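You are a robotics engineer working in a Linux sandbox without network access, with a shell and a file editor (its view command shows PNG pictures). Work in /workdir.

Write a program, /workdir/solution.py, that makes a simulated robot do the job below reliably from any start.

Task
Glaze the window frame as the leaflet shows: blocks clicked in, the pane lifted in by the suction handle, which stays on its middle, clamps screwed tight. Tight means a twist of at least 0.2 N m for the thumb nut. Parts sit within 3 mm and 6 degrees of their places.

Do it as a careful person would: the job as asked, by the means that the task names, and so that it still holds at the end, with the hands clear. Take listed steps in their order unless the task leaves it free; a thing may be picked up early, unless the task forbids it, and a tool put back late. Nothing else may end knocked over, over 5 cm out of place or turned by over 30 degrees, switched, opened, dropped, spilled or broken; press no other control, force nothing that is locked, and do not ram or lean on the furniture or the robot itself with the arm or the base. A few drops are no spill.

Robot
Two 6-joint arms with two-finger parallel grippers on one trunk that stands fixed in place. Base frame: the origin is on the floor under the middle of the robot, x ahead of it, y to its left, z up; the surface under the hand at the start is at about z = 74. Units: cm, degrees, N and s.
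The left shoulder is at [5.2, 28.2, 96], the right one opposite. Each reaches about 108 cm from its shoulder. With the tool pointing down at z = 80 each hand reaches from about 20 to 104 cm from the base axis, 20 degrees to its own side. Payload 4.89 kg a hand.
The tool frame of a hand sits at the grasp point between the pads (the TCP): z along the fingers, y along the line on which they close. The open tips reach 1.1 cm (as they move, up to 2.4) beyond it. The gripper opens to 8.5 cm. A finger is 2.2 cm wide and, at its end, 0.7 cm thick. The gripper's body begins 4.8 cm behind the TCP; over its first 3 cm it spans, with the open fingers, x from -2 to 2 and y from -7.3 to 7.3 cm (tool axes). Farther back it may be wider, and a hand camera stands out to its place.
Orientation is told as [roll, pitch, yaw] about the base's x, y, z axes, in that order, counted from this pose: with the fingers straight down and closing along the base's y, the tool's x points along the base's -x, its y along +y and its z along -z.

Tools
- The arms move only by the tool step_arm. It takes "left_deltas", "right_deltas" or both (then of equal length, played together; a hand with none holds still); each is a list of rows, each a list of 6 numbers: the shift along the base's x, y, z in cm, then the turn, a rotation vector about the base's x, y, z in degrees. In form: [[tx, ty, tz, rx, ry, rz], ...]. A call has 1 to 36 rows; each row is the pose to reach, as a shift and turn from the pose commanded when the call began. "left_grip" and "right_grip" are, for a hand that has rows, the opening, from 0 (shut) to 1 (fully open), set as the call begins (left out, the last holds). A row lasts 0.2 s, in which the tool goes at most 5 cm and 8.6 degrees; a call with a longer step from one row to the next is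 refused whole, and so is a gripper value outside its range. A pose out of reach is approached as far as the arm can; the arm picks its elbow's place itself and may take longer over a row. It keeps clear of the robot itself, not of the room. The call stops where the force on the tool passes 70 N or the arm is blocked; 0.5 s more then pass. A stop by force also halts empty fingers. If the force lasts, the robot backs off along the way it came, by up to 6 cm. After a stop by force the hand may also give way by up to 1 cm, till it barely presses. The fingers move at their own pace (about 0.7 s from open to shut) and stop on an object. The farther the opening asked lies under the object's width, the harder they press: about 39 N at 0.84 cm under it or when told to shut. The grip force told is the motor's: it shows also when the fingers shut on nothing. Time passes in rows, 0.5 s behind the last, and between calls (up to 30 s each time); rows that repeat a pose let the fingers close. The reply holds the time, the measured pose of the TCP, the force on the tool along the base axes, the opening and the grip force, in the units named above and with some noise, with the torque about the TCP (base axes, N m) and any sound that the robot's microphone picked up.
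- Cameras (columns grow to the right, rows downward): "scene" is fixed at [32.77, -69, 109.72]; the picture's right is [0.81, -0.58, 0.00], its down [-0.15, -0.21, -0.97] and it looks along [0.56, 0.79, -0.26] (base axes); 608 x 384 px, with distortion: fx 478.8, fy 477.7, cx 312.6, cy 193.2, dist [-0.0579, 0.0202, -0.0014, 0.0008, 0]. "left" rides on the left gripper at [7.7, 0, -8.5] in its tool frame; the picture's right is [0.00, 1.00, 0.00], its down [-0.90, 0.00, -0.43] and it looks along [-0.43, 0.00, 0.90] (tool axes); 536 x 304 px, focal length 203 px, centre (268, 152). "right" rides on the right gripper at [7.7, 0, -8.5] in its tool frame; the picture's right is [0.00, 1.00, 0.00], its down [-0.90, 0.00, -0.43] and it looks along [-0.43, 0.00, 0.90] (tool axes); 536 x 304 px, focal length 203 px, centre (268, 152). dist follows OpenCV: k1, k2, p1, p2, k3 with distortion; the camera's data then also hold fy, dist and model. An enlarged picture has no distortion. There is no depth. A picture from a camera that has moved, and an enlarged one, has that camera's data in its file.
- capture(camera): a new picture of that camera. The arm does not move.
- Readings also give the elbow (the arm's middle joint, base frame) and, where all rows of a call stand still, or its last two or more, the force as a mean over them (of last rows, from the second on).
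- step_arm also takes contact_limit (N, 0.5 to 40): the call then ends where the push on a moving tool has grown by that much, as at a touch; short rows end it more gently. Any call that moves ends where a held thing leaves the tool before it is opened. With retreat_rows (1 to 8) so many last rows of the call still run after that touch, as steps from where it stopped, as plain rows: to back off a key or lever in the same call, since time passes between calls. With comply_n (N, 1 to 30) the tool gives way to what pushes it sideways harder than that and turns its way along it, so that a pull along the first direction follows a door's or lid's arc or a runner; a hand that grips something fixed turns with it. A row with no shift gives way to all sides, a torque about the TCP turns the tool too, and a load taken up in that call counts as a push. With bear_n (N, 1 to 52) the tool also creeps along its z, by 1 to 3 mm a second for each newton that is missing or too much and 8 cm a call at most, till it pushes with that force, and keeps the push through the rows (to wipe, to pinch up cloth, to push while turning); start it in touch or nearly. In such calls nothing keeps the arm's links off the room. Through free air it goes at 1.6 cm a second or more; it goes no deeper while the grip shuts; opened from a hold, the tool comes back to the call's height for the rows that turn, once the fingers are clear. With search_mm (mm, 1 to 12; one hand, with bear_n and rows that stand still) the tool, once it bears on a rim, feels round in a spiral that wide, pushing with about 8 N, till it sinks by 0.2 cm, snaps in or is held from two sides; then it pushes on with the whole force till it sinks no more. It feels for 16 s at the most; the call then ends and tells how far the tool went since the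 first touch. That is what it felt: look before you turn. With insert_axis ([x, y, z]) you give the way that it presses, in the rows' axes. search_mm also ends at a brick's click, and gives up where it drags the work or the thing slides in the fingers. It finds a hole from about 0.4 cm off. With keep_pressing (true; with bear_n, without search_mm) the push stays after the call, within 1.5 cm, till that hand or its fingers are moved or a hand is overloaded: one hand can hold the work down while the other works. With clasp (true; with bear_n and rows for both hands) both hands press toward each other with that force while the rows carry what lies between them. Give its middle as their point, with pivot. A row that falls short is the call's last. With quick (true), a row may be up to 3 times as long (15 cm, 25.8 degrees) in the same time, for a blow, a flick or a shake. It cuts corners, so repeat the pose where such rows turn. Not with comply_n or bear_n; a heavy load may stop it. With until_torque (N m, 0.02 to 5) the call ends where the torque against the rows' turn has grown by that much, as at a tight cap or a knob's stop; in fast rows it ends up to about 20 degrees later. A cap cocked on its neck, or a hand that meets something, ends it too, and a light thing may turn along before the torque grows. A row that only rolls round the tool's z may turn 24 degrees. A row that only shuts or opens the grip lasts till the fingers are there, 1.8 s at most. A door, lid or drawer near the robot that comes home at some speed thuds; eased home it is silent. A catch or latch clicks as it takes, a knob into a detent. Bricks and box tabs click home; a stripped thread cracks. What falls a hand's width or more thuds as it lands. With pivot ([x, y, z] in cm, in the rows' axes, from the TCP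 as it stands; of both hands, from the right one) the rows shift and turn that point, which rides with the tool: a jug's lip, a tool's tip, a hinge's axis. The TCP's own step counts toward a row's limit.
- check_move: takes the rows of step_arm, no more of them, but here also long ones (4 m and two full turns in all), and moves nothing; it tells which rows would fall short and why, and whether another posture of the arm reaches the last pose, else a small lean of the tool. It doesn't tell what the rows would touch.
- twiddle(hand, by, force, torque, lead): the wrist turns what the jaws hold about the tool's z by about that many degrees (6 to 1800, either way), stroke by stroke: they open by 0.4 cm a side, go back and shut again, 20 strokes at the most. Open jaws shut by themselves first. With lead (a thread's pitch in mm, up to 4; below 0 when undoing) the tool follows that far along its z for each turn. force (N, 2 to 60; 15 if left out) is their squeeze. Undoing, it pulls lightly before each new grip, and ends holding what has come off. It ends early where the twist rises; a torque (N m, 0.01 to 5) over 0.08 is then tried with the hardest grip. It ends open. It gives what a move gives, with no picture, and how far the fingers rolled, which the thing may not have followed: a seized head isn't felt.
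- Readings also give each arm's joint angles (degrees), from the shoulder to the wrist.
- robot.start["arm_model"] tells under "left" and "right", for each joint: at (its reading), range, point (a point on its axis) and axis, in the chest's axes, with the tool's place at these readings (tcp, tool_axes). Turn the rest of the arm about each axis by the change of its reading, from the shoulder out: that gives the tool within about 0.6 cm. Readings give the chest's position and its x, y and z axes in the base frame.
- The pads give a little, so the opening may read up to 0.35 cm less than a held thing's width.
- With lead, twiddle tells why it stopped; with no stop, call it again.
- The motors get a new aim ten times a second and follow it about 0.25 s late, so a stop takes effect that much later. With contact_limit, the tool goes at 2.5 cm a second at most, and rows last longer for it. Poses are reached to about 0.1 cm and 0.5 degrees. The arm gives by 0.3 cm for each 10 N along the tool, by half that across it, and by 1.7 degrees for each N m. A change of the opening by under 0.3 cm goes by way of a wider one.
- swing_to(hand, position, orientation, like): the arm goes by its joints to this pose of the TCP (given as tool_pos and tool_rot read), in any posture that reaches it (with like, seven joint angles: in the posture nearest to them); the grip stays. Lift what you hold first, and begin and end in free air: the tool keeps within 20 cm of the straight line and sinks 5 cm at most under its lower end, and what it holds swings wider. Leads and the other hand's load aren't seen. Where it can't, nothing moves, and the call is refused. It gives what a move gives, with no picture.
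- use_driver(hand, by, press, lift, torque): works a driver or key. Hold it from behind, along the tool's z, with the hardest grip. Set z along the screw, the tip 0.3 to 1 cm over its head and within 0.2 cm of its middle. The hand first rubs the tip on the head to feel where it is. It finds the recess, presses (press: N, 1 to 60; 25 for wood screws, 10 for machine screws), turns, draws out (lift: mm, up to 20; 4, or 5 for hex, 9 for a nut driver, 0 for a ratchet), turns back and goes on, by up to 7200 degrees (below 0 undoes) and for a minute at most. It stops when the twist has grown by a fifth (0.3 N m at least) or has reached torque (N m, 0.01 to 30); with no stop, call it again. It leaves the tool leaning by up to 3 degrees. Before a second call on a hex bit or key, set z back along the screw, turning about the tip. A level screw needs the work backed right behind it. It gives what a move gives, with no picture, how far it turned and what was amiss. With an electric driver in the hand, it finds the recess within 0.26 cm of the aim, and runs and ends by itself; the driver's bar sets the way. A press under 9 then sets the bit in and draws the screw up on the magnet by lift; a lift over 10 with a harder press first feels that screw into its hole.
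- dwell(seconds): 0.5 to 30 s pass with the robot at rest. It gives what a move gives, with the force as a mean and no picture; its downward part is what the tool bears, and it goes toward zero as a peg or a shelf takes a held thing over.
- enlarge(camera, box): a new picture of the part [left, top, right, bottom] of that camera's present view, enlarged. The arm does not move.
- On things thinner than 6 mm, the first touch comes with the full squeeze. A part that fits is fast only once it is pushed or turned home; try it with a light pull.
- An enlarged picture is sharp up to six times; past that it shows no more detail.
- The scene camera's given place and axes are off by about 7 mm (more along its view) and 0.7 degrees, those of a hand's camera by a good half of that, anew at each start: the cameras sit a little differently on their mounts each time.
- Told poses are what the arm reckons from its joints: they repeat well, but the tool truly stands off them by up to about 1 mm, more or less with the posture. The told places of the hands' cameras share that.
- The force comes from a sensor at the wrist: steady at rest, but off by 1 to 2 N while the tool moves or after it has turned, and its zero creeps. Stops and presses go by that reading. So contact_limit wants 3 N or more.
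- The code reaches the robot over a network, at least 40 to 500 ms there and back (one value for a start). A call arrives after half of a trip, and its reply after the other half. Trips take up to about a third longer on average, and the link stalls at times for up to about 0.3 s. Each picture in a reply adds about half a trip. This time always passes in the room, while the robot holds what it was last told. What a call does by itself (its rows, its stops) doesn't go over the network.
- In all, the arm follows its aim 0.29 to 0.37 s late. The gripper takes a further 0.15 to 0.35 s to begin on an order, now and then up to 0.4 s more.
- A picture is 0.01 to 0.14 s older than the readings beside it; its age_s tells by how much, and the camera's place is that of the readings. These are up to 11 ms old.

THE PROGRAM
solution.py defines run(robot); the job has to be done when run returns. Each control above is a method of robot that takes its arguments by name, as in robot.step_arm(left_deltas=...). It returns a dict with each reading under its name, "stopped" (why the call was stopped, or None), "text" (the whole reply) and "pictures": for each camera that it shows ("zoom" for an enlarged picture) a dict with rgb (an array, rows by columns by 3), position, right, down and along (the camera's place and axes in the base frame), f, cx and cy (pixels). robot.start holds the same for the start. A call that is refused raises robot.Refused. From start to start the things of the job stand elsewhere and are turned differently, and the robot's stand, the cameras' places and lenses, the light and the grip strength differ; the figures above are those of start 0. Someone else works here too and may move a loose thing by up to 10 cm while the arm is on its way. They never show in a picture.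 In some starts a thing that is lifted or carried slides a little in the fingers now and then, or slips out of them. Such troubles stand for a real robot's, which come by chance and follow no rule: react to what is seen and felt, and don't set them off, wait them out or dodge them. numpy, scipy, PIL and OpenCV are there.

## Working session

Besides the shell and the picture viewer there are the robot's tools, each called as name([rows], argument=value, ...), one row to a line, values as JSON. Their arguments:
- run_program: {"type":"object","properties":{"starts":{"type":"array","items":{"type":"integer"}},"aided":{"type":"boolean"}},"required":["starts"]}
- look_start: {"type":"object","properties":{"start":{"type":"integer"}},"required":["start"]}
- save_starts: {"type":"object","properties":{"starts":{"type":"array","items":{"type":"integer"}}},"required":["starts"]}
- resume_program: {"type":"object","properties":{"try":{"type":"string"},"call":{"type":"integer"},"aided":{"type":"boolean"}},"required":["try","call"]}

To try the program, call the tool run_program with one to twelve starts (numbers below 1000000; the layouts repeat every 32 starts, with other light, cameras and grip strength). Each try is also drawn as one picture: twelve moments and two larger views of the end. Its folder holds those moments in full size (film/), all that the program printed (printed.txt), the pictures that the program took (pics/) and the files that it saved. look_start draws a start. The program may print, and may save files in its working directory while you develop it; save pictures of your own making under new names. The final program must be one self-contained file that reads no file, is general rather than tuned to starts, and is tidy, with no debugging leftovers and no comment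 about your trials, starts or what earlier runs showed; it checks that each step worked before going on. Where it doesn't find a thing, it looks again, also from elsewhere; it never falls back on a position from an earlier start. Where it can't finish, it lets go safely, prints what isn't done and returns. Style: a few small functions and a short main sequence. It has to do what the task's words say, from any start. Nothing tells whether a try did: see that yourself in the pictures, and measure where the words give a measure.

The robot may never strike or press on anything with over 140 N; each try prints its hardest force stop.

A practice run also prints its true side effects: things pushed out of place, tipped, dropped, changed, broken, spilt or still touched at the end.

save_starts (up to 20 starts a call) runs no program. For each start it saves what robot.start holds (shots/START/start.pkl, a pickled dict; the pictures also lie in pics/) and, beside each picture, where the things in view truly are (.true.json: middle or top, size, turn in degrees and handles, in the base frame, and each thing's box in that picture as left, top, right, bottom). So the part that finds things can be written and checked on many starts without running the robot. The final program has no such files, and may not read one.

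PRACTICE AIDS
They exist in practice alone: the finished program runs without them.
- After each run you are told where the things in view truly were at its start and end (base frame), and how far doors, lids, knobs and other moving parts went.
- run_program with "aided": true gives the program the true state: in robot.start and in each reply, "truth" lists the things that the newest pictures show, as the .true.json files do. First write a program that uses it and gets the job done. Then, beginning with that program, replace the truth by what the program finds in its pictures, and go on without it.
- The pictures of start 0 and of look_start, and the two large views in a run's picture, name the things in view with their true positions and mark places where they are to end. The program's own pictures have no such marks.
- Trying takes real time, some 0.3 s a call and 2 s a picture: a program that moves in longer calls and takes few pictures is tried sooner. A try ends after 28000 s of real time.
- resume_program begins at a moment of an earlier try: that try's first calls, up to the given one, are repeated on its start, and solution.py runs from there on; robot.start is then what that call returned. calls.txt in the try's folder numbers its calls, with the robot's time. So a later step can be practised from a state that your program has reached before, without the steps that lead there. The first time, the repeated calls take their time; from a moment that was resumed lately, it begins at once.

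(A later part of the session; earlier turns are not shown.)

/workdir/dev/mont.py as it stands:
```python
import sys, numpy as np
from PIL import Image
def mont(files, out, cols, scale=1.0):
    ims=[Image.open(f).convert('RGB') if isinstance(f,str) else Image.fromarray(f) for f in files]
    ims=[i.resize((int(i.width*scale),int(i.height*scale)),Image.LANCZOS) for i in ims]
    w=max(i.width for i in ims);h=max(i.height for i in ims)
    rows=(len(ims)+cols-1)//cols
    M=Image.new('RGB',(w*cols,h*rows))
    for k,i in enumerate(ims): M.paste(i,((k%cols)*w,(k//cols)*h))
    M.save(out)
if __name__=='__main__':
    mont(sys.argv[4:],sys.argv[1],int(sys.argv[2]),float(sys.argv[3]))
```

```bash
cd /workdir && cat src/f_handling.py; cat dev/build.sh; cat dev/spy.py
```

```text
TIGHT, TWIST = 0.21, 0.25  # N m: what a nut has to bear, and what it is turned with


def aligned(kind, T, like):
    """Of the poses that look the same as T, the one nearest to another."""
    offset = angles(inv(T) @ like)[0]
    return T @ pose(yaw=offset - wrap(offset, kind.period))


def sight_pane(bench, hand):
    """Bring the pane's pose up to date, from over it."""
    pane, view = bench.loose(GLASS)[0], hand.look()
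    for reach in (1.5, 4):
        T, share = fit(view, GLASS, pane.pose, (reach, reach, 0, 0, 0, 4), reach=reach)
        trace("pane", at(T), angles(T), share)  # DEV
        if share > 0.35:
            pane.pose = T
            return T
    raise Retry("the pane is not where it was")


def approach(bench, grip):
    """Go over the part and look at it again; tells whether the grip still suits it."""
    hand, part, kind = grip.hand, grip.part, grip.part.kind
    bench.travel(hand, raised(part.pose @ grip.hold, HOVER), opening=grip.width + 1.5)
    seen = inspect(bench, hand, kind, part.middle, part)
    if seen is None:
        raise Retry(f"the {kind.name} is not where it was")
    before, part.pose = part.pose, aligned(kind, seen, part.pose)
    trace("hover", change(before, part.pose))  # DEV
    return norm(change(before, part.pose)[:3]) < 0.8 and norm(change(before, part.pose)[3:]) < 12


def rake(grip, target):
    hand, part = grip.hand, grip.part
    hand.stay(opening=0)
    if hand.move(raised(part.pose @ grip.hold, -1), pace=0.3, contact_limit=4):
        hand.move(nudge(hand.aim, at(target) - at(part.pose)), pace=0.3, bear_n=4)
        part.pose = target
    hand.move(raised(hand.pose, HOVER))


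def pick(grip):
    hand, part = grip.hand, grip.part
    over = raised(part.pose @ grip.hold, HOVER - 0.3)
    if hand.move(over, over, part.pose @ grip.hold, contact_limit=8):
        raise Retry(f"the fingers met something on their way to the {part.kind.name}")
    hand.stay(opening=0)
    if abs(hand.width - grip.width) > 0.35:
        raise Retry(f"the fingers did not get hold of the {part.kind.name}")
    hand.part, hand.held = part, inv(grip.hold)


def check_load(hand):
    """Measure how the part now sits in the fingers."""
    kind, guess = hand.part.kind, hand.pose @ hand.held
    view = hand.look(placed(guess, kind.middle), kind.span)
    T, share = fit(view, kind, guess, (0.3, 0.1, 0.3, 0.5, 3, 0.5), hand.pose[:3, :3])
    trace("load", change(hand.held, inv(hand.pose) @ T), share)  # DEV
    trace_truth("load", kind, T)  # DEV
    if share < 0.3:
        raise Retry(f"the {kind.name} is not seen in the fingers")
    if kind is PANE: trace("glass", agreement(view, T, part_edges(GLASS)))  # DEV
    hand.held = inv(hand.pose) @ T


def height_over(hand, target):
    return (hand.pose @ hand.held - target)[2, 3]


def set_down(bench, hand, target):
    bench.travel(hand, raised(target, 1.2) @ inv(hand.held))
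    hand.part.pose = target
    hand.move(raised(target, -0.6) @ inv(hand.held), pace=0.3, contact_limit=hand.part.kind.push)
    hand.release()


def clicked(hand):
    return hand.sounds.rfind("snap") > hand.sounds.rfind("pop")


def press(hand, target):
    """Lower the held part till it bears; tells whether it is home."""
    kind = hand.part.kind
    hand.move(raised(hand.aim, -height_over(hand, target) - 0.8), pace=0.15, contact_limit=kind.push)
    trace("press", kind.name, change(target, hand.pose @ hand.held))  # DEV
    if not hand.part:
        raise Retry(f"the {kind.name} slipped out of the fingers")
    return height_over(hand, target) < kind.home and (kind is not BLOCK or clicked(hand))


def insert(hand, target):
    """Bring the held part into its place, feeling for it if need be; tells whether it went home."""
    kind, hand.sounds = hand.part.kind, ""
    hand.move(raised(target, kind.entry + 0.5) @ inv(hand.held), pace=0.4)
    if hand.part and press(hand, target):
        return True
    if hand.part:
        hand.stay(3, bear_n=kind.push, search_mm=4, insert_axis=[0, 0, -1])
    return hand.part and press(hand, target)


def screw(bench, hand, target):
    """Run the held nut down in strokes till it bears the twist, and a short, slow stroke confirms that."""
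    grip, relief = Grip(hand, hand.part, inv(hand.held), hand.width, 0), bench.relief(0.2, [hand.part])
    arc = next((turn for turn in range(64, 240, 8) if not grip.works(relief, target @ pose(yaw=-turn - 8))), 240)
    seat, hand.part = nudge(target, change(target, hand.pose @ hand.held)[:3] * (1, 1, 0)), None

    def holding(turn, total):
        height = max(NUT_START - NUT_SEAT - total / 360 * THREAD_PITCH, 0)
        return raised(seat, height) @ pose(yaw=-turn) @ grip.hold

    total, drift, tight = 0, 0, 0
    while total < 10 * 360:
        zero, limit = hand.twist, float(TWIST + np.clip(drift, -0.04, 0.12))
        turns = range(0, 60, 3) if tight else range(0, arc + 1, 8)
        stopped = hand.step([holding(turn, total + turn) for turn in turns], until_torque=limit)
        turn = hand.unwound(holding(0, 0))[3] - hand.unwound(hand.pose)[3]
        hand.stay(opening=grip.width + 1.1)
        total, drift = total + max(turn, 30), hand.twist - zero  # the sensor's zero shifts as the wrist turns
        tight = tight + 1 if "torque" in str(stopped) and limit - drift > TIGHT else 0
        if stopped: trace("stroke", turn, limit, limit - drift)  # DEV
        if tight == 2 or SPY.get("short") and total > 400:  # DEV
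            trace("screwed", total, arc, turn)  # DEV
            return True  # DEV
        if tight == 2:
            return True
        hand.step([holding(back, total) for back in (*np.arange(turn, 0, -16), 0)], quick=True)
        hand.aim = hand.pose
        hand.step([holding(0, total)] * 4, opening=0)
        if abs(hand.width - grip.width) > 0.35:
            raise Retry("the nut came off its stud")
    return False


def sits_right(hand, part, target):
    """Whether the part is seen at its place; if it is seen beside it, that is noted as its pose."""
    kind = part.kind
    view = hand.look(placed(target, kind.middle), kind.span)
    part.pose, share = fit(view, kind, target, (0.2, 0.2, 0, 0, 0, 4))
    off = change(target, part.pose)
    trace("sits", kind.name, off, share, "free", change(target, fit(view, kind, target, (0.2, 0.2, 0.2, 2, 2, 4))[0]))  # DEV
    trace_truth("final", kind, target)  # DEV
    if share < 0.3:
        raise Retry(f"the {kind.name} is not seen at its place")
    return norm(off[:3]) < 0.3 and abs(wrap(off[5], kind.period)) < 4


def place(bench, hand, target):
    part, kind = hand.part, hand.part.kind
    for _ in range(3):
        bench.travel(hand, raised(target, kind.entry + 1.2) @ inv(hand.held))
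        if kind is HANDLE:
            target = aligned(HANDLE, sight_pane(bench, hand), target)
        check_load(hand)
        if insert(hand, target):
            break
    else:
        raise Retry(f"the {kind.name} did not go home")
    if kind is NUT and not screw(bench, hand, target):
        bench.faults.append("a nut did not come tight")
    hand.release()
    part.fitted = sits_right(hand, part, target) or kind in (HANDLE, NUT)
    if kind is BLOCK:
        part.fitted = clicked(hand)
    if kind is HANDLE:  # from now on, handle and glass are one part
        bench.parts.remove(part)
        bench.loose(GLASS)[0].kind = PANE
        bench.counts.update({HANDLE: 0, PANE: 1})


def free_hand(bench, hand):
    """Lay back what is still held, or let go and rise."""
    if hand.part:
        set_down(bench, hand, hand.part.pose)
    elif hand.pose[2, 3] < NOMINAL_TABLE + 20:
        hand.release()


def persist(bench, step, *arguments):
    """Take a step till it tells that it is done; after a mishap, the parts have to be found anew."""
    bench.mishaps = 0
    for _ in range(16):
        try:
            if bench.stale:
                for hand in bench.hands:
                    free_hand(bench, hand)
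            if step(bench, *arguments):
                return
        except Retry as mishap:
            print(f"Beginning this step anew: {mishap}")
            trace("RETRY", mishap)  # DEV
            bench.stale, bench.mishaps = True, bench.mishaps + 1
    raise Stuck("a step failed time and again")


def fit_part(bench, kind, site):
    """Bring a part of this kind to its site, or else nearer; tells whether it is fitted."""
    if bench.stale or not bench.loose(kind):
        survey(bench, kind)
    goal = bench.loose(GLASS)[0].pose if kind is HANDLE else bench.frame @ site
    planner, grip, target = plan(bench, kind, goal)
    trace("PLAN", kind.name, grip.hand.side, at(grip.part.pose), angles(grip.part.pose @ grip.hold), at(target), angles(target @ grip.hold), planner.__name__, 'tilts', tilt(grip.part.pose), tilt(target))  # DEV
    if not approach(bench, grip):
        return False
    if planner is raking_plan:
        rake(grip, target)
    else:
        pick(grip)
        (place if planner is fitting_plan else set_down)(bench, grip.hand, target)
    return grip.part.fitted


# ---------------------------------------------------------------- the job

def run(robot):
    robot = Spy(robot)  # DEV
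    bench = Bench(robot)
    steps = [(BLOCK, pocket) for pocket in POCKETS]
    steps += [(HANDLE, None), (PANE, raised(PANE_MIDDLE, RIM))]
    steps += [(CLAMP, raised(stud, RIM)) for stud in STUDS]
    steps += [(NUT, raised(stud, NUT_SEAT)) for stud in STUDS]
    try:
        overview(bench)
        for hand in bench.hands:
            persist(bench, gauge, hand)
        while steps:
            persist(bench, fit_part, *steps[0])
            steps.pop(0)
        print("All parts are fitted.", *bench.faults, sep=" But ")
    except (Stuck, robot.Refused) as trouble:
        print(f"Stopped: {trouble}. Not fitted: {', '.join(kind.name for kind, _ in steps)}.")
    for hand in bench.hands if bench.parts else ():
        with suppress(Retry, robot.Refused):
            free_hand(bench, hand)
        with suppress(Retry, robot.Refused):
            hand.release()
            bench.park(hand)
    robot.done(bench)  # DEV
cd /workdir
if [ "$1" = final ]; then cat src/[a-f]_*.py | grep -v '# DEV' > solution.py; else cat src/[a-f]_*.py dev/spy.py $1 > solution.py; fi
cat src/[a-f]_*.py dev/spy.py > dev/sol.py
python3 -c "import solution" && wc -l solution.py


# DEV tail
import pickle, time, sys
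np.set_printoptions(precision=2, suppress=True, linewidth=200, legacy='1.25')
SPY = {'truth': None, 'clock': 0, 'log': None, 'n': 0, 'calls': 0}
def trace(*a):
    line = f"[{SPY['clock']:.0f}s c{SPY['calls']} p{SPY['n']}] " + ' '.join(str(np.round(x, 2)) if isinstance(x, (float, np.ndarray, np.floating)) else str(x) for x in a)
    if SPY['log']: SPY['log'].write(line + '\n'); SPY['log'].flush()
    elif SPY.get('echo'): print(line)
STD = ('clock', 'left_', 'right_', 'chest', 'left joints', 'right joints')
def trace_reply(h, r):
    SPY['clock'] = r.get('clock', 0); s = h.side
    extra = ' | '.join(l for l in r.get('text', '').split('\n') if not l.startswith(STD))[:260]
    trace('  .', s[0], r[s + '_tool_pos'], r[s + '_tool_rot'], 'F', r[s + '_contact_force'], 'T', r[s + '_ft_torque'], 'w', r[s + '_width'], r[s + '_finger_force'], SPY.get('opts', ''), extra)
def trace_truth(tag, kind, T):
    L = [t for t in SPY['truth'] or [] if kind.name in t['name']]
    if not L: return
    mid = placed(T, kind.middle) if kind is not PANE else placed(T @ inv(PANE_MIDDLE), (0, .3, -.2))
    t = min(L, key=lambda t: norm(t['centre'] - mid))
    dy = wrap(angles(T)[0] - t['yaw'] + {HANDLE: 0, PANE: 180}.get(kind, 90), kind.period)
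    trace('  TRUTH', tag, kind.name, 'est-true', mid - t['centre'], 'dyaw', dy, 'tilt est/true', tilt(T), t['tilt'], t['centre'])
class Spy:
    def __init__(s, robot):
        s.r = robot; s.start = robot.start; s.Refused = robot.Refused
        SPY['log'] = open('trace.txt', 'w'); s.f = open('views.pkl', 'wb')
        old = Hand.view
        def view(h, pic):
            v = old(h, pic)
            pickle.dump(dict(v.__dict__, rgb=pic['rgb'], view=1, hand=h.pose, side=h.side, held=h.held, width=h.width, truth=SPY['truth']), s.f); s.f.flush()
            return v
        Hand.view = view
    def step_arm(s, **k):
        SPY['calls'] += 1
        SPY['opts'] = ' '.join(f'{a}={np.round(b, 2)}' if 'deltas' not in a else f'n={len(b)}' for a, b in k.items() if not isinstance(b, bool))
        return s.r.step_arm(**k)
    def pic(s, r):
        SPY['calls'] += 1; SPY['n'] += 1; SPY['truth'] = r.get('truth'); return r
    def capture(s, **k): return s.pic(s.r.capture(**k))
    def enlarge(s, **k): return s.pic(s.r.enlarge(**k))
    def done(s, bench): print('clock', SPY['clock'], 'calls', SPY['calls'], 'pics', SPY['n'], 'cpu', round(time.process_time()))
def inject(robot, probs):
    """Practice only: let parts go at random moments of a carry."""
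    rng = np.random.default_rng(int(abs(sum(robot.start['left_tool_pos']) * 1000)) + SEED)
    old = Hand.step
    def step(h, poses, opening=None, **o):
        if h.part and o == {'quick': False} and len(poses) > 5 and not getattr(inject, 'last', 0) and rng.random() < probs.get(h.part.kind.name, 0):
            k = int(rng.integers(1, len(poses) - 1)); name = h.part.kind.name
            s = old(h, poses[:k])
            if s: return s
            old(h, (poses[k:] + [poses[-1]] * 5)[:5], opening=h.width + 0.5)
            h.part = None; old(h, [h.aim], opening=0); trace('INJECT', name, k, len(poses), at(h.pose)); inject.last = 1
            return 'INJECTED: the held thing left the tool'
        if 'contact_limit' in o and h.part and o['contact_limit'] > 4: inject.last = 0
        return old(h, poses, opening, **o)
    Hand.step = step
SEED = 0
```

```bash
cd /workdir && ls; ls tries | tail -30; cat dev/tr.sh dev/ld.py dev/pv.py dev/ed.py; for d in $(ls tries | grep '^018'); do echo == $d; grep -E 'identify pane|\] glass|\] pane|TRUTH (ident|load|final) (pane|suction)' $(find tries/$d -name trace.txt) | cut -c1-190; done
```

```text
dev
pics
runs
shots
solution.py
src
start0
tmp
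sed -e 's/; the commanded pose.*//' -e 's/stopped in row/ST/' -e 's/(right hand)//; s/(left hand)//' -e 's/pivot=\[[^]]*\]//' -e 's/insert_axis=\[[^]]*\]//' -e 's/the force on the tool changed by as much as was asked/CONTACT/' -e 's/the [a-z]* tool went since the first touch/went/' -e 's/it sank and bears again, or is held from two sides/SANK/' -e 's/until_torque/ut/' -e 's/, /,/g' runs/$1/trace.txt
import sys;sys.path.insert(0,'.')
import pickle,time,glob,json
from sol import *
from mont import mont
np.set_printoptions(precision=3,suppress=True,linewidth=200,legacy='1.25')
def back(v):
    if isinstance(v,dict) and v.get('view'):
        o=View.__new__(View);o.__dict__.update(v);o.rgb=o.rgb.astype(np.float32);return o
    if isinstance(v,list): return [back(x) for x in v]
    return v
def load(run):
    return {k:back(v) for k,v in pickle.load(open(f'runs/{run}/data.pkl','rb')).items()}
def u8(v): return v.rgb.astype(np.uint8)
def show(v,T,model,reach,c=None,half=None,size=400,gam=.6):
    if c is None: c=v.project(at(T))
    if half is None: half=150
    k=size/2/half;im=cv2.warpAffine(v.rgb,np.array([[k,0,size/2-k*c[0]],[0,k,size/2-k*c[1]]]),(size,size),flags=cv2.INTER_CUBIC)
    im=(255*(np.clip(im,0,255)/255.)**gam).astype(np.uint8)
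    P=list(model(v,T))[0]
    for p in (v.project(placed(T,P))-c)*k+size/2: cv2.circle(im,tuple(p.round().astype(int)),1,(0,255,0),-1)
    for p in (match_edges(v,T,model,reach)[2]-c)*k+size/2: cv2.circle(im,tuple(p.round().astype(int)),1,(255,0,0),-1)
    return im
def truths(s):
    th={}
    for c in ('scene','left','right'):
        for t in json.load(open(f'shots/{s}/pics/000_{c}.true.json'))['things']:
            th[(t['name'],tuple(t['centre']))]=t
    return list(th.values())
def views(run):
    f=open(f'runs/{run}/views.pkl','rb');V=[None]
    while True:
        try: V.append(back(pickle.load(f)))
        except EOFError: return V
from ld import *
V=views(sys.argv[1]);ids=[]
for a in sys.argv[3:]:
    ids+=list(range(int(a.split('-')[0]),int(a.split('-')[-1])+1))
ims=[cv2.putText(u8(V[i]).copy(),str(i),(5,25),0,.9,(255,255,0),2) for i in ids]
c=int(sys.argv[2]);mont(ims,'tmp/m.png',c,min(1,3/c))
def sub(f,*pairs):
    s=open(f).read()
    for a,b in pairs:
        assert s.count(a)==1,(f,a,s.count(a))
        s=s.replace(a,b)
    open(f,'w').write(s)
def between(f,a,b,new):
    s=open(f).read();i=s.index(a);j=s.index(b,i);open(f,'w').write(s[:i]+new+s[j:])
A,B,C,D,E,F=['/workdir/src/'+n+'.py' for n in('a_geometry','b_seeing','c_moving','d_bench','e_planning','f_handling')]ls: cannot access 'tries': No such file or directory
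ls: cannot access 'tries': No such file or directory
```

```bash
cd /workdir && ls runs | tail -20; for d in $(ls runs | grep -E '^018.*[0-9]$'); do echo == $d; grep -E 'identify pane|\] glass|\] pane|TRUTH (ident|load|final) (pane|suction)' runs/$d/trace.txt | cut -c1-170 | head -24; done
```

```text
016_start6
016_start8
017_start32
017_start33
017_start34
017_start36
017_start37
017_start39
017_start41
017_start42
017_start43
017_start44
018_start64
018_start65
018_start66
018_start68
018_start69
018_start72
018_start74
018_start79
== 018_start64
[80s c48 p27]   TRUTH ident suction handle est-true [ 0.04  0.11 -0.26] dyaw 1.24 tilt est/true 0.0 0 [68.4, 34.8, 76.9]
[149s c88 p46]   TRUTH ident suction handle est-true [ 0.03  0.12 -0.26] dyaw 1.28 tilt est/true 0.0 0 [68.4, 34.8, 76.9]
[235s c137 p66]   TRUTH ident suction handle est-true [ 0.03  0.1  -0.26] dyaw 1.29 tilt est/true 0.0 0 [68.4, 34.8, 76.9]
[268s c152 p70]   TRUTH ident suction handle est-true [0.06 0.04 0.02] dyaw 0.09 tilt est/true 0.81 0 [68.4, 34.8, 76.9]
[278s c156 p71] pane [84.49 41.91 78.9 ] [89.99 -0.    0.  ] 0.86
[278s c157 p72]   TRUTH load suction handle est-true [ 0.01  0.04 -0.01] dyaw 0.12 tilt est/true 0.23 1 [84.0, 42.2, 82.7]
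[285s c162 p73]   TRUTH final suction handle est-true [-0.01  0.01 -0.  ] dyaw -0.01 tilt est/true 0.0 1 [84.5, 41.9, 81.5]
[288s c164 p74] identify pane 0.82 2.73 [84.51 41.95 78.9 ] [90.01 -0.    0.  ]
[288s c164 p74]   TRUTH ident pane est-true [ 0.01 -0.05 -0.  ] dyaw 0.01 tilt est/true 0.0 0 [84.5, 41.3, 78.7]
[304s c168 p75]   TRUTH load pane est-true [ 0.01 -0.02  0.01] dyaw -0.11 tilt est/true 0.38 0 [80.5, 10.3, 80.5]
[304s c168 p75] glass 0.73
[311s c173 p76]   TRUTH final pane est-true [0.   0.   0.04] dyaw 0.06 tilt est/true 0.0 0 [80.5, 10.3, 78.9]
== 018_start65
[74s c48 p27]   TRUTH ident suction handle est-true [ 0.2   0.05 -0.37] dyaw 26.96 tilt est/true 0.0 7 [64.2, 28.1, 76.9]
[138s c88 p46]   TRUTH ident suction handle est-true [ 0.22  0.02 -0.37] dyaw 27.23 tilt est/true 0.0 7 [64.2, 28.1, 76.9]
[189s c120 p61]   TRUTH ident suction handle est-true [-0.1  -0.05  0.01] dyaw 34.38 tilt est/true 7.13 7 [64.2, 28.1, 76.9]
[239s c153 p77]   TRUTH ident suction handle est-true [-0.1  -0.05 -0.02] dyaw 33.19 tilt est/true 6.93 7 [64.2, 28.1, 76.9]
[298s c193 p97]   TRUTH ident suction handle est-true [ 0.21  0.   -0.37] dyaw 27.14 tilt est/true 0.0 7 [64.2, 28.1, 76.9]
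[379s c231 p106]   TRUTH ident suction handle est-true [-0.1   0.01 -0.04] dyaw 0.02 tilt est/true 7.23 7 [64.2, 28.1, 76.9]
[384s c233 p107]   TRUTH ident suction handle est-true [-0.06 -0.04 -0.04] dyaw -1.13 tilt est/true 7.23 7 [64.2, 28.1, 76.9]
[419s c257 p119]   TRUTH ident suction handle est-true [-0.09  0.09 -0.09] dyaw -0.49 tilt est/true 1.61 2 [74.4, 30.3, 76.7]
[423s c259 p120]   TRUTH ident suction handle est-true [-0.09  0.07 -0.09] dyaw -0.23 tilt est/true 1.61 2 [74.4, 30.3, 76.7]
[441s c267 p121]   TRUTH ident suction handle est-true [-0.14  0.08 -0.07] dyaw -1.09 tilt est/true 0.0 1 [62.1, 0.1, 76.6]
[463s c278 p123]   TRUTH ident suction handle est-true [-0.08  0.07 -0.07] dyaw 1.2 tilt est/true 0.0 0 [75.2, 20.0, 76.6]
[477s c289 p132]   TRUTH ident suction handle est-true [-0.07  0.04 -0.07] dyaw 0.25 tilt est/true 0.0 0 [75.2, 20.0, 76.6]
[486s c293 p133] pane [84.41 31.92 78.9 ] [90.08 -0.    0.  ] 0.72
[486s c294 p134]   TRUTH load suction handle est-true [-0.05  0.06 -0.05] dyaw -0.1 tilt est/true 0.72 0 [83.2, 32.2, 82.8]
[492s c299 p135]   TRUTH final suction handle est-true [-0.09  0.02 -0.  ] dyaw 0.08 tilt est/true 0.0 1 [84.5, 31.9, 81.5]
[494s c301 p136] identify pane 0.88 2.8 [84.37 31.95 78.9 ] [90.32 -0.    0.  ]
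[494s c301 p136]   TRUTH ident pane est-true [-0.12 -0.05 -0.  ] dyaw 0.32 tilt est/true 0.0 0 [84.5, 31.3, 78.7]
[507s c305 p137]   TRUTH load pane est-true [-0.1  -0.04 -0.07] dyaw 0.43 tilt est/true 0.31 0 [80.5, 0.4, 80.4]
[507s c305 p137] glass 0.74
[514s c310 p138]   TRUTH final pane est-true [-0.09 -0.03 -0.07] dyaw 0.02 tilt est/true 0.0 0 [80.5, 0.4, 78.9]
== 018_start66
[92s c47 p26]   TRUTH ident suction handle est-true [0.02 0.08 0.04] dyaw -0.5 tilt est/true 0.0 0 [68.6, 17.7, 76.6]
[152s c77 p43]   TRUTH ident suction handle est-true [0.05 0.08 0.04] dyaw -0.32 tilt est/true 0.0 0 [68.6, 17.7, 76.6]
[274s c128 p58]   TRUTH ident suction handle est-true [0.03 0.08 0.04] dyaw -0.39 tilt est/true 0.0 0 [68.6, 17.7, 76.6]
[285s c132 p59] pane [89.48 31.95 78.9 ] [89.77 -0.    0.  ] 0.86
[285s c133 p60]   TRUTH load suction handle est-true [-0.02  0.11  0.08] dyaw 0.03 tilt est/true 0.9 0 [90.3, 32.2, 82.6]
[294s c138 p61]   TRUTH final suction handle est-true [-0.12  0.05 -0.  ] dyaw -0.23 tilt est/true 0.0 0 [89.6, 31.9, 81.5]
[297s c140 p62] identify pane 0.75 2.68 [89.56 31.96 78.9 ] [89.19 -0.    0.  ]
[297s c140 p62]   TRUTH ident pane est-true [ 0.05 -0.04 -0.  ] dyaw -0.81 tilt est/true 0.0 0 [89.5, 31.3, 78.7]
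[328s c151 p64] identify pane 0.81 2.25 [87.28 18.29 79.67] [89.22  4.57  2.88]
[328s c151 p64]   TRUTH ident pane est-true [-0.44 -0.53  0.33] dyaw -0.78 tilt est/true 5.4 3 [87.7, 18.1, 79.2]
[366s c168 p76] identify pane 0.87 2.59 [87.7  18.76 79.34] [89.77  1.98  0.74]
[366s c168 p76]   TRUTH ident pane est-true [-0.   -0.05 -0.03] dyaw -0.23 tilt est/true 2.11 3 [87.7, 18.1, 79.2]
[382s c172 p77]   TRUTH load pane est-true [0.07 0.02 0.08] dyaw -0.88 tilt est/true 1.23 2 [85.4, 0.3, 80.5]
[382s c172 p77] glass 0.52
[390s c177 p78]   TRUTH final pane est-true [ 0.11 -0.06  0.04] dyaw 0.01 tilt est/true 0.0 0 [85.4, 0.4, 78.9]
== 018_start68
[71s c48 p27]   TRUTH ident suction handle est-true [-0.03 -0.07  0.04] dyaw -0.11 tilt est/true 0.0 0 [62.9, 17.2, 76.6]
[182s c105 p51]   TRUTH ident suction handle est-true [-0.04 -0.05  0.04] dyaw -0.04 tilt est/true 0.0 0 [62.9, 17.2, 76.6]
[226s c135 p71]   TRUTH ident suction handle est-true [-0.06 -0.08  0.04] dyaw -0.19 tilt est/true 0.0 0 [62.9, 17.2, 76.6]
[370s c208 p104]   TRUTH ident suction handle est-true [-0.05 -0.05  0.04] dyaw -0.21 tilt est/true 0.0 0 [62.9, 17.2, 76.6]
[454s c259 p128]   TRUTH ident suction handle est-true [-0.05 -0.05  0.04] dyaw -0.07 tilt est/true 0.0 0 [62.9, 17.2, 76.6]
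[470s c268 p132]   TRUTH ident suction handle est-true [-0.07 -0.08  0.04] dyaw -0.17 tilt est/true 0.0 0 [62.9, 17.2, 76.6]
[514s c305 p159]   TRUTH ident suction handle est-true [-0.05 -0.05  0.04] dyaw -0.15 tilt est/true 0.0 0 [62.9, 17.2, 76.6]
[556s c336 p179]   TRUTH ident suction handle est-true [-0.07 -0.06  0.04] dyaw -0.08 tilt est/true 0.0 0 [62.9, 17.2, 76.6]
[582s c357 p193]   TRUTH ident suction handle est-true [-0.04 -0.04  0.04] dyaw -0.1 tilt est/true 0.0 0 [62.9, 17.2, 76.6]
[632s c392 p215]   TRUTH ident suction handle est-true [-0.05 -0.06  0.04] dyaw 0.03 tilt est/true 0.0 0 [62.9, 17.2, 76.6]
[648s c400 p218]   TRUTH ident suction handle est-true [-0.07 -0.04  0.04] dyaw -0.12 tilt est/true 0.0 0 [62.9, 17.2, 76.6]
[692s c436 p244]   TRUTH ident suction handle est-true [-0.07 -0.07  0.04] dyaw -0.17 tilt est/true 0.0 0 [62.9, 17.2, 76.6]
[744s c473 p268]   TRUTH ident suction handle est-true [-0.04 -0.05  0.04] dyaw -0.08 tilt est/true 0.0 0 [62.9, 17.2, 76.6]
[768s c491 p280]   TRUTH ident suction handle est-true [-0.07 -0.07  0.04] dyaw -0.16 tilt est/true 0.0 0 [62.9, 17.2, 76.6]
[791s c504 p286]   TRUTH ident suction handle est-true [-0.06 -0.04  0.04] dyaw -0.14 tilt est/true 0.0 0 [62.9, 17.2, 76.6]
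[835s c538 p310]   TRUTH ident suction handle est-true [-0.05 -0.07  0.04] dyaw 0.06 tilt est/true 0.0 0 [62.9, 17.2, 76.6]
[888s c573 p332]   TRUTH ident suction handle est-true [-0.05 -0.05  0.04] dyaw -0.03 tilt est/true 0.0 0 [62.9, 17.2, 76.6]
[942s c610 p355]   TRUTH ident suction handle est-true [-0.07 -0.08  0.04] dyaw -0.05 tilt est/true 0.0 0 [62.9, 17.2, 76.6]
[958s c618 p358]   TRUTH ident suction handle est-true [-0.07 -0.05  0.04] dyaw -0.16 tilt est/true 0.0 0 [62.9, 17.2, 76.6]
== 018_start69
[86s c49 p28]   TRUTH ident suction handle est-true [-0.08 -0.02 -0.07] dyaw 0.26 tilt est/true 3.94 5 [70.8, 32.6, 76.8]
[159s c91 p49]   TRUTH ident suction handle est-true [-0.09 -0.08 -0.08] dyaw 0.3 tilt est/true 4.09 5 [70.8, 32.6, 76.8]
[246s c138 p70]   TRUTH ident suction handle est-true [-0.08 -0.15 -0.06] dyaw -0.09 tilt est/true 5.79 5 [70.8, 32.6, 76.8]
[373s c199 p91]   TRUTH ident suction handle est-true [-0.09 -0.04 -0.05] dyaw 0.38 tilt est/true 4.0 5 [70.8, 32.6, 76.8]
[398s c213 p95]   TRUTH ident suction handle est-true [-0.04 -0.16  0.11] dyaw 0.13 tilt est/true 4.34 5 [70.8, 32.6, 76.8]
[474s c255 p118]   TRUTH ident suction handle est-true [-0.11 -0.05 -0.08] dyaw 0.39 tilt est/true 3.81 5 [70.8, 32.6, 76.8]
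[547s c286 p124]   TRUTH ident suction handle est-true [-0.08 -0.08 -0.08] dyaw -0.67 tilt est/true 3.81 5 [70.8, 32.6, 76.8]
[587s c311 p137]   TRUTH ident suction handle est-true [-0.04  0.01 -0.01] dyaw 0.58 tilt est/true 6.17 5 [77.4, 35.9, 76.8]
[592s c313 p138]   TRUTH ident suction handle est-true [-0.06 -0.03 -0.01] dyaw -0.21 tilt est/true 6.17 5 [77.4, 35.9, 76.8]
[602s c317 p139] pane [89.48 41.79 78.9 ] [89.85 -0.    0.  ] 0.86
[602s c318 p140]   TRUTH load suction handle est-true [ 0.01 -0.04  0.04] dyaw -0.26 tilt est/true 0.76 1 [88.8, 41.4, 82.7]
[610s c323 p141]   TRUTH final suction handle est-true [-0.02 -0.11 -0.  ] dyaw -0.15 tilt est/true 0.0 0 [89.5, 41.9, 81.5]
[612s c325 p142] identify pane 0.83 2.76 [89.46 41.79 78.9 ] [89.72 -0.    0.  ]
[612s c325 p142]   TRUTH ident pane est-true [-0.04 -0.21 -0.  ] dyaw -0.28 tilt est/true 0.0 0 [89.5, 41.3, 78.7]
[626s c329 p143]   TRUTH load pane est-true [-0.07 -0.13  0.05] dyaw -0.47 tilt est/true 0.68 0 [85.5, 10.4, 80.5]
[626s c329 p143] glass 0.65
[634s c334 p144]   TRUTH final pane est-true [-0.07 -0.17  0.01] dyaw -0.04 tilt est/true 0.0 0 [85.5, 10.4, 78.9]
== 018_start72
[77s c48 p27]   TRUTH ident suction handle est-true [-0.01  0.16 -0.26] dyaw -0.73 tilt est/true 0.0 0 [72.9, 19.4, 76.9]
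[124s c78 p44]   TRUTH ident suction handle est-true [ 0.02  0.15 -0.26] dyaw -0.76 tilt est/true 0.0 0 [72.9, 19.4, 76.9]
[193s c118 p63]   TRUTH ident suction handle est-true [ 0.02  0.17 -0.26] dyaw -0.59 tilt est/true 0.0 0 [72.9, 19.4, 76.9]
[274s c166 p83]   TRUTH ident suction handle est-true [ 0.01  0.19 -0.26] dyaw -0.53 tilt est/true 0.0 0 [72.9, 19.4, 76.9]
[344s c200 p91]   TRUTH ident suction handle est-true [-0.01  0.03  0.08] dyaw 0.42 tilt est/true 0.66 0 [72.9, 19.4, 76.9]
[353s c204 p92] pane [89.48 22.07 78.9 ] [90.06 -0.    0.  ] 0.83
[353s c205 p93]   TRUTH load suction handle est-true [-0.   -0.03  0.01] dyaw 0.02 tilt est/true 0.58 1 [89.5, 21.8, 82.6]
[359s c210 p94]   TRUTH final suction handle est-true [-0.12 -0.03 -0.  ] dyaw 0.06 tilt est/true 0.0 1 [89.6, 22.1, 81.5]
[364s c212 p95] identify pane 0.68 2.58 [89.57 22.11 78.9 ] [89.75 -0.    0.  ]
[364s c212 p95]   TRUTH ident pane est-true [-0.03  0.11 -0.  ] dyaw -0.25 tilt est/true 0.0 0 [89.6, 21.3, 78.7]
[378s c216 p96]   TRUTH load pane est-true [-0.03  0.07  0.09] dyaw 0.73 tilt est/true 1.19 1 [85.5, -9.7, 80.5]
[378s c216 p96] glass 0.59
[385s c221 p97]   TRUTH final pane est-true [-0.    0.06  0.04] dyaw 0.07 tilt est/true 0.0 0 [85.5, -9.7, 78.9]
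== 018_start74
[74s c49 p28]   TRUTH ident suction handle est-true [0.1  0.06 0.01] dyaw 0.66 tilt est/true 0.0 0 [62.5, 14.9, 76.6]
[137s c91 p49]   TRUTH ident suction handle est-true [0.1  0.07 0.01] dyaw 0.72 tilt est/true 0.0 0 [62.5, 14.9, 76.6]
[216s c141 p70]   TRUTH ident suction handle est-true [0.08 0.06 0.01] dyaw 0.73 tilt est/true 0.0 0 [62.5, 14.9, 76.6]
[248s c156 p74]   TRUTH ident suction handle est-true [0.09 0.09 0.01] dyaw 0.46 tilt est/true 0.0 0 [62.5, 14.9, 76.6]
[288s c184 p89]   TRUTH ident suction handle est-true [ 0.04  0.14 -0.08] dyaw -45.0 tilt est/true 97.84 98 [71.2, 21.2, 76.1]
[293s c186 p90]   TRUTH ident suction handle est-true [ 0.25 -0.29 -0.08] dyaw -44.78 tilt est/true 97.84 98 [71.2, 21.2, 76.1]
== 018_start79
[72s c48 p27]   TRUTH ident suction handle est-true [0.07 0.02 0.05] dyaw 0.59 tilt est/true 0.0 0 [63.9, 17.5, 76.6]
[170s c108 p50]   TRUTH ident suction handle est-true [0.07 0.02 0.05] dyaw 0.47 tilt est/true 0.0 0 [63.9, 17.5, 76.6]
[202s c123 p54]   TRUTH ident suction handle est-true [ 0.11 -0.02  0.05] dyaw 0.31 tilt est/true 0.0 0 [63.9, 17.5, 76.6]
[238s c147 p66]   TRUTH ident suction handle est-true [-0.08  0.01  0.25] dyaw 44.34 tilt est/true 0.0 0 [84.0, 27.0, 81.5]
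[242s c149 p67]   TRUTH ident suction handle est-true [-0.01  0.05  0.25] dyaw 1.05 tilt est/true 0.0 0 [84.0, 27.0, 81.5]
[245s c151 p68]   TRUTH ident suction handle est-true [0.04 0.06 0.25] dyaw -0.42 tilt est/true 0.0 0 [84.0, 27.0, 81.5]
[252s c155 p69] pane [85.12 27.19 78.9 ] [90.57 -0.    0.  ] 0.41
[252s c156 p70]   TRUTH load suction handle est-true [ 0.03 -0.02  0.07] dyaw 0.16 tilt est/true 0.3 0 [84.0, 27.0, 82.4]
[260s c161 p71]   TRUTH final suction handle est-true [ 0.02 -0.01 -0.  ] dyaw 0.57 tilt est/true 0.0 0 [85.1, 27.2, 81.5]
[262s c163 p72] identify pane 0.49 1.64
[294s c183 p85] identify pane 0.76 2.33 [86.22 27.76 77.93] [90.42  0.38 -0.51]
[294s c183 p85]   TRUTH ident pane est-true [ 0.63  0.56 -0.97] dyaw 0.42 tilt est/true 0.64 0 [85.6, 26.5, 78.7]
[303s c185 p86] identify pane 0.42 1.61
[337s c205 p99] identify pane 0.76 2.35 [86.23 27.72 77.93] [90.42  0.34 -0.62]
[337s c205 p99]   TRUTH ident pane est-true [ 0.63  0.52 -0.97] dyaw 0.42 tilt est/true 0.71 0 [85.6, 26.5, 78.7]
[346s c207 p100] identify pane 0.53 1.92
[363s c213 p102] identify pane 0.59 2.12 [84.79 26.45 79.55] [90.42 -0.    0.  ]
[363s c213 p102]   TRUTH ident pane est-true [-0.91 -0.75  0.65] dyaw 0.42 tilt est/true 0.0 0 [85.7, 26.5, 78.7]
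[385s c224 p111] identify pane 0.58 2.04 [85.7  27.07 78.97] [90.44  0.72 -4.71]
[385s c224 p111]   TRUTH ident pane est-true [ 0.02 -0.13  0.08] dyaw 0.44 tilt est/true 4.77 0 [85.7, 26.5, 78.7]
[394s c226 p112] identify pane 0.51 1.92
[436s c254 p129] identify pane 0.74 2.31 [86.24 27.74 77.96] [90.38  0.37 -0.37]
[436s c254 p129]   TRUTH ident pane est-true [ 0.55  0.54 -0.94] dyaw 0.38 tilt est/true 0.53 0 [85.7, 26.5, 78.7]
[444s c256 p130] identify pane 0.38 1.53
```

```bash
cd /workdir && sh dev/tr.sh 018_start79 | awk '/c12[3-9] |c13[0-2] |c14[7-9] |c15[0-9] |c16[0-4] /' | cut -c1-230; python3 dev/pv.py 018_start79 3 66-72 85 86
```

```text
[202s c123 p54] identify suction handle 0.92 2.86 [64.01 17.48 74.05] [137.31  -0.     0.  ]
[202s c123 p54]   TRUTH ident suction handle est-true [ 0.11 -0.02  0.05] dyaw 0.31 tilt est/true 0.0 0 [63.9,17.5,76.6]
[202s c123 p54] hover [ 0.04 -0.03  0.    0.    0.   -0.16]
[206s c124 p54]   . l [64.07,17.47,78.61] [0.0,0.0,-42.9] F [0.1,-0.2,0.2] T [0.03,0.02,0.01] w 3.26 0.1 contact_limit=8 n=3 
[206s c124 p54]   res [ 0.06 -0.01  0.05  0.    0.   -0.21]
[207s c125 p54]   . l [63.99,17.48,78.6] [0.0,0.0,-42.9] F [-0.2,-0.3,0.3] T [0.0,-0.02,-0.01] w 1.79 35.7 n=1 left_grip=0.0 
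[207s c125 p54]   res [-0.02 -0.    0.04  0.    0.   -0.21]
[211s c126 p54]   . l [84.01,27.0,84.56] [-0.1,-0.1,-90.0] F [-2.3,-1.8,1.9] T [0.21,-0.32,0.0] w 1.79 35.9 n=14 
[211s c126 p54]   res [ 0.01  0.   -0.05 -0.1   0.1  -0.  ]
[213s c127 p54]   . l [84.01,26.99,84.56] [-0.1,-0.1,-90.0] F [-2.2,-1.7,2.2] T [0.2,-0.3,0.0] w 2.27 0.1 n=5 left_grip=0.27 
[213s c127 p54]   res [ 0.01 -0.01 -0.05 -0.1   0.1  -0.  ]
[214s c128 p54]   . l [84.01,26.99,84.57] [0.0,-0.1,-90.0] F [-2.1,-1.9,2.2] T [0.24,-0.32,0.0] w 1.79 35.8 n=1 left_grip=0.0 
[214s c128 p54]   res [ 0.01 -0.01 -0.04 -0.1   0.    0.  ]
[214s c128 p54] INJECT suction handle 14 16 [84.01 26.99 84.57]
[214s c128 p54] RETRY INJECTED: the held thing left the tool
[216s c129 p54]   . l [84.01,26.99,84.57] [0.0,-0.1,-90.0] F [-2.1,-2.0,1.8] T [0.23,-0.3,0.0] w 2.88 0.0 n=1 left_grip=0.34 
[216s c129 p54]   res [0. 0. 0. 0. 0. 0.]
[217s c130 p54]   . l [84.04,27.01,88.09] [0.0,-0.1,-90.0] F [-1.9,-1.9,1.7] T [0.24,-0.26,0.0] w 2.88 0.1 n=2 
[217s c130 p54]   res [0.03 0.02 0.02 0.   0.   0.  ]
[220s c131 p54]   . l [52.05,50.01,102.05] [-0.2,0.0,0.0] F [1.7,1.5,-2.1] T [-0.18,0.23,-0.02] w 2.88 0.1 n=13 
[220s c131 p54]   res [ 0.04  0.02  0.04 -0.2   0.    0.  ]
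[223s c132 p54]   . r [68.55,-29.9,103.78] [0.0,-0.1,0.0] F [-0.1,-0.6,-0.4] T [0.06,-0.01,-0.03] w 0.0 28.4 n=10 right_grip=0.0 
[223s c132 p54]   res [-0.    0.06 -0.06  0.   -0.1   0.  ]
[238s c147 p66] identify suction handle 0.82 2.58 [83.92 27.01 79.15] [134.34  -0.     0.  ]
[238s c147 p66]   TRUTH ident suction handle est-true [-0.08  0.01  0.25] dyaw 44.34 tilt est/true 0.0 0 [84.0,27.0,81.5]
[238s c147 p66] PLAN suction handle left [83.92 27.01 79.15] [-45.66  -0.     0.  ] [84.  27.  78.9] [-90.  -0.   0.] fitting_plan tilts 0.0 0.0
[242s c148 p66]   . l [83.97,26.97,87.14] [-0.1,0.2,-45.9] F [-0.2,-0.3,0.4] T [0.03,-0.04,0.0] w 3.26 0.1 n=10 left_grip=0.39 
[242s c148 p66]   res [ 0.05 -0.04 -0.02  0.07  0.21 -0.24]
[242s c149 p67] identify suction handle 0.83 2.75 [83.99 27.05 79.15] [91.05 -0.    0.  ]
[242s c149 p67]   TRUTH ident suction handle est-true [-0.01  0.05  0.25] dyaw 1.05 tilt est/true 0.0 0 [84.0,27.0,81.5]
[242s c149 p67] hover [  0.07   0.05   0.     0.     0.   -43.3 ]
[242s c149 p67] PLAN suction handle left [83.99 27.05 79.15] [-88.95  -0.     0.  ] [84.  27.  78.9] [-90.  -0.   0.] fitting_plan tilts 0.0 0.0
[245s c150 p67]   . l [83.94,27.08,87.2] [-0.1,0.2,-88.9] F [-1.7,-2.1,2.4] T [0.28,-0.24,0.01] w 3.26 0.0 n=8 left_grip=0.39 
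[245s c150 p67]   res [-0.05  0.03  0.04  0.2   0.1   0.05]
[245s c151 p68] identify suction handle 0.88 2.52 [84.04 27.06 79.15] [89.58 -0.    0.  ]
[245s c151 p68]   TRUTH ident suction handle est-true [0.04 0.06 0.25] dyaw -0.42 tilt est/true 0.0 0 [84.0,27.0,81.5]
[245s c151 p68] hover [ 0.06  0.01  0.    0.    0.   -1.47]
[249s c152 p68]   . l [84.06,27.07,83.62] [0.4,-0.3,-90.4] F [-0.3,-0.4,0.0] T [0.07,-0.05,0.01] w 3.26 0.1 contact_limit=8 n=3 
[249s c152 p68]   res [ 0.02  0.01 -0.04 -0.3  -0.4   0.03]
[250s c153 p68]   . l [84.06,27.08,83.62] [0.4,-0.3,-90.4] F [-0.2,0.2,0.4] T [0.01,0.02,0.01] w 1.79 35.6 n=1 left_grip=0.0 
[250s c153 p68]   res [ 0.02  0.02 -0.04 -0.3  -0.4   0.03]
[252s c154 p68]   . l [84.02,27.1,84.57] [0.4,-0.3,-89.9] F [-0.1,-0.3,-3.6] T [0.03,-0.01,-0.01] w 1.79 35.9 n=6 
[252s c154 p68]   res [ 0.02  0.1  -0.04 -0.3  -0.4   0.1 ]
[252s c155 p69] pane [85.12 27.19 78.9 ] [90.57 -0.    0.  ] 0.41
[252s c156 p70] load [ 0.08 -0.02 -0.19 -0.31  0.58  0.05] 1.0
[252s c156 p70]   TRUTH load suction handle est-true [ 0.03 -0.02  0.07] dyaw 0.16 tilt est/true 0.3 0 [84.0,27.0,82.4]
[254s c157 p70]   . l [85.12,27.26,84.1] [0.3,-0.3,-89.9] F [-0.3,0.2,-3.3] T [-0.04,-0.05,0.0] w 1.79 35.8 n=4 
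[254s c157 p70]   res [ 0.01 -0.06  0.    0.28  0.02 -0.42]
[256s c158 p70]   . l [85.14,27.27,83.62] [0.4,-0.3,-89.9] F [-0.1,-0.4,-1.5] T [0.06,0.02,0.02] w 1.79 35.8 contact_limit=8 n=9 ST 8 : CONTACT
[256s c158 p70] press suction handle [ 0.03 -0.03  0.02  0.28 -0.08 -0.42]
[258s c159 p70]   . l [85.14,27.27,83.62] [0.4,-0.3,-89.4] F [0.3,-0.3,0.3] T [0.05,0.05,0.01] w 2.88 0.1 n=1 left_grip=0.34 
[258s c159 p70]   res [ 0.   0.   0.  -0.  -0.   0.5]
[260s c160 p70]   . l [85.11,27.26,87.1] [0.4,-0.3,-89.4] F [0.0,-0.8,-0.3] T [0.13,0.0,-0.03] w 2.88 0.0 n=2 
[260s c160 p70]   res [-0.03 -0.01 -0.02  0.    0.    0.  ]
[260s c161 p71] sits suction handle [ 0.07 -0.04  0.    0.    0.   -0.51] 0.89 free [ 0.07 -0.01  0.05  1.09 -0.14 -0.15]
[260s c161 p71]   TRUTH final suction handle est-true [ 0.02 -0.01 -0.  ] dyaw 0.57 tilt est/true 0.0 0 [85.1,27.2,81.5]
[260s c161 p71] PLAN pane left [85.12 27.19 78.9 ] [-89.43  -0.     0.  ] [80.6  -4.02 79.15] [-89.9  -0.    0. ] fitting_plan tilts 0.0 0.0
[262s c162 p71]   . l [85.1,27.15,86.92] [0.0,-0.3,-89.0] F [0.1,-0.3,0.3] T [0.05,0.03,-0.02] w 3.26 0.0 n=5 left_grip=0.39 
[262s c162 p71]   res [-0.02 -0.04  0.01 -0.3  -0.    0.43]
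[262s c163 p72] identify pane 0.49 1.64
[262s c163 p72] RETRY the pane is not where it was
[271s c164 p72]   . l [85.09,27.15,86.91] [-0.5,-0.3,-89.0] F [0.5,-0.4,0.2] T [0.06,0.07,-0.03] w 4.35 0.0 n=1 left_grip=0.51 
[271s c164 p72]   res [-0.01  0.   -0.01 -0.01  0.5  -0.  ]
```

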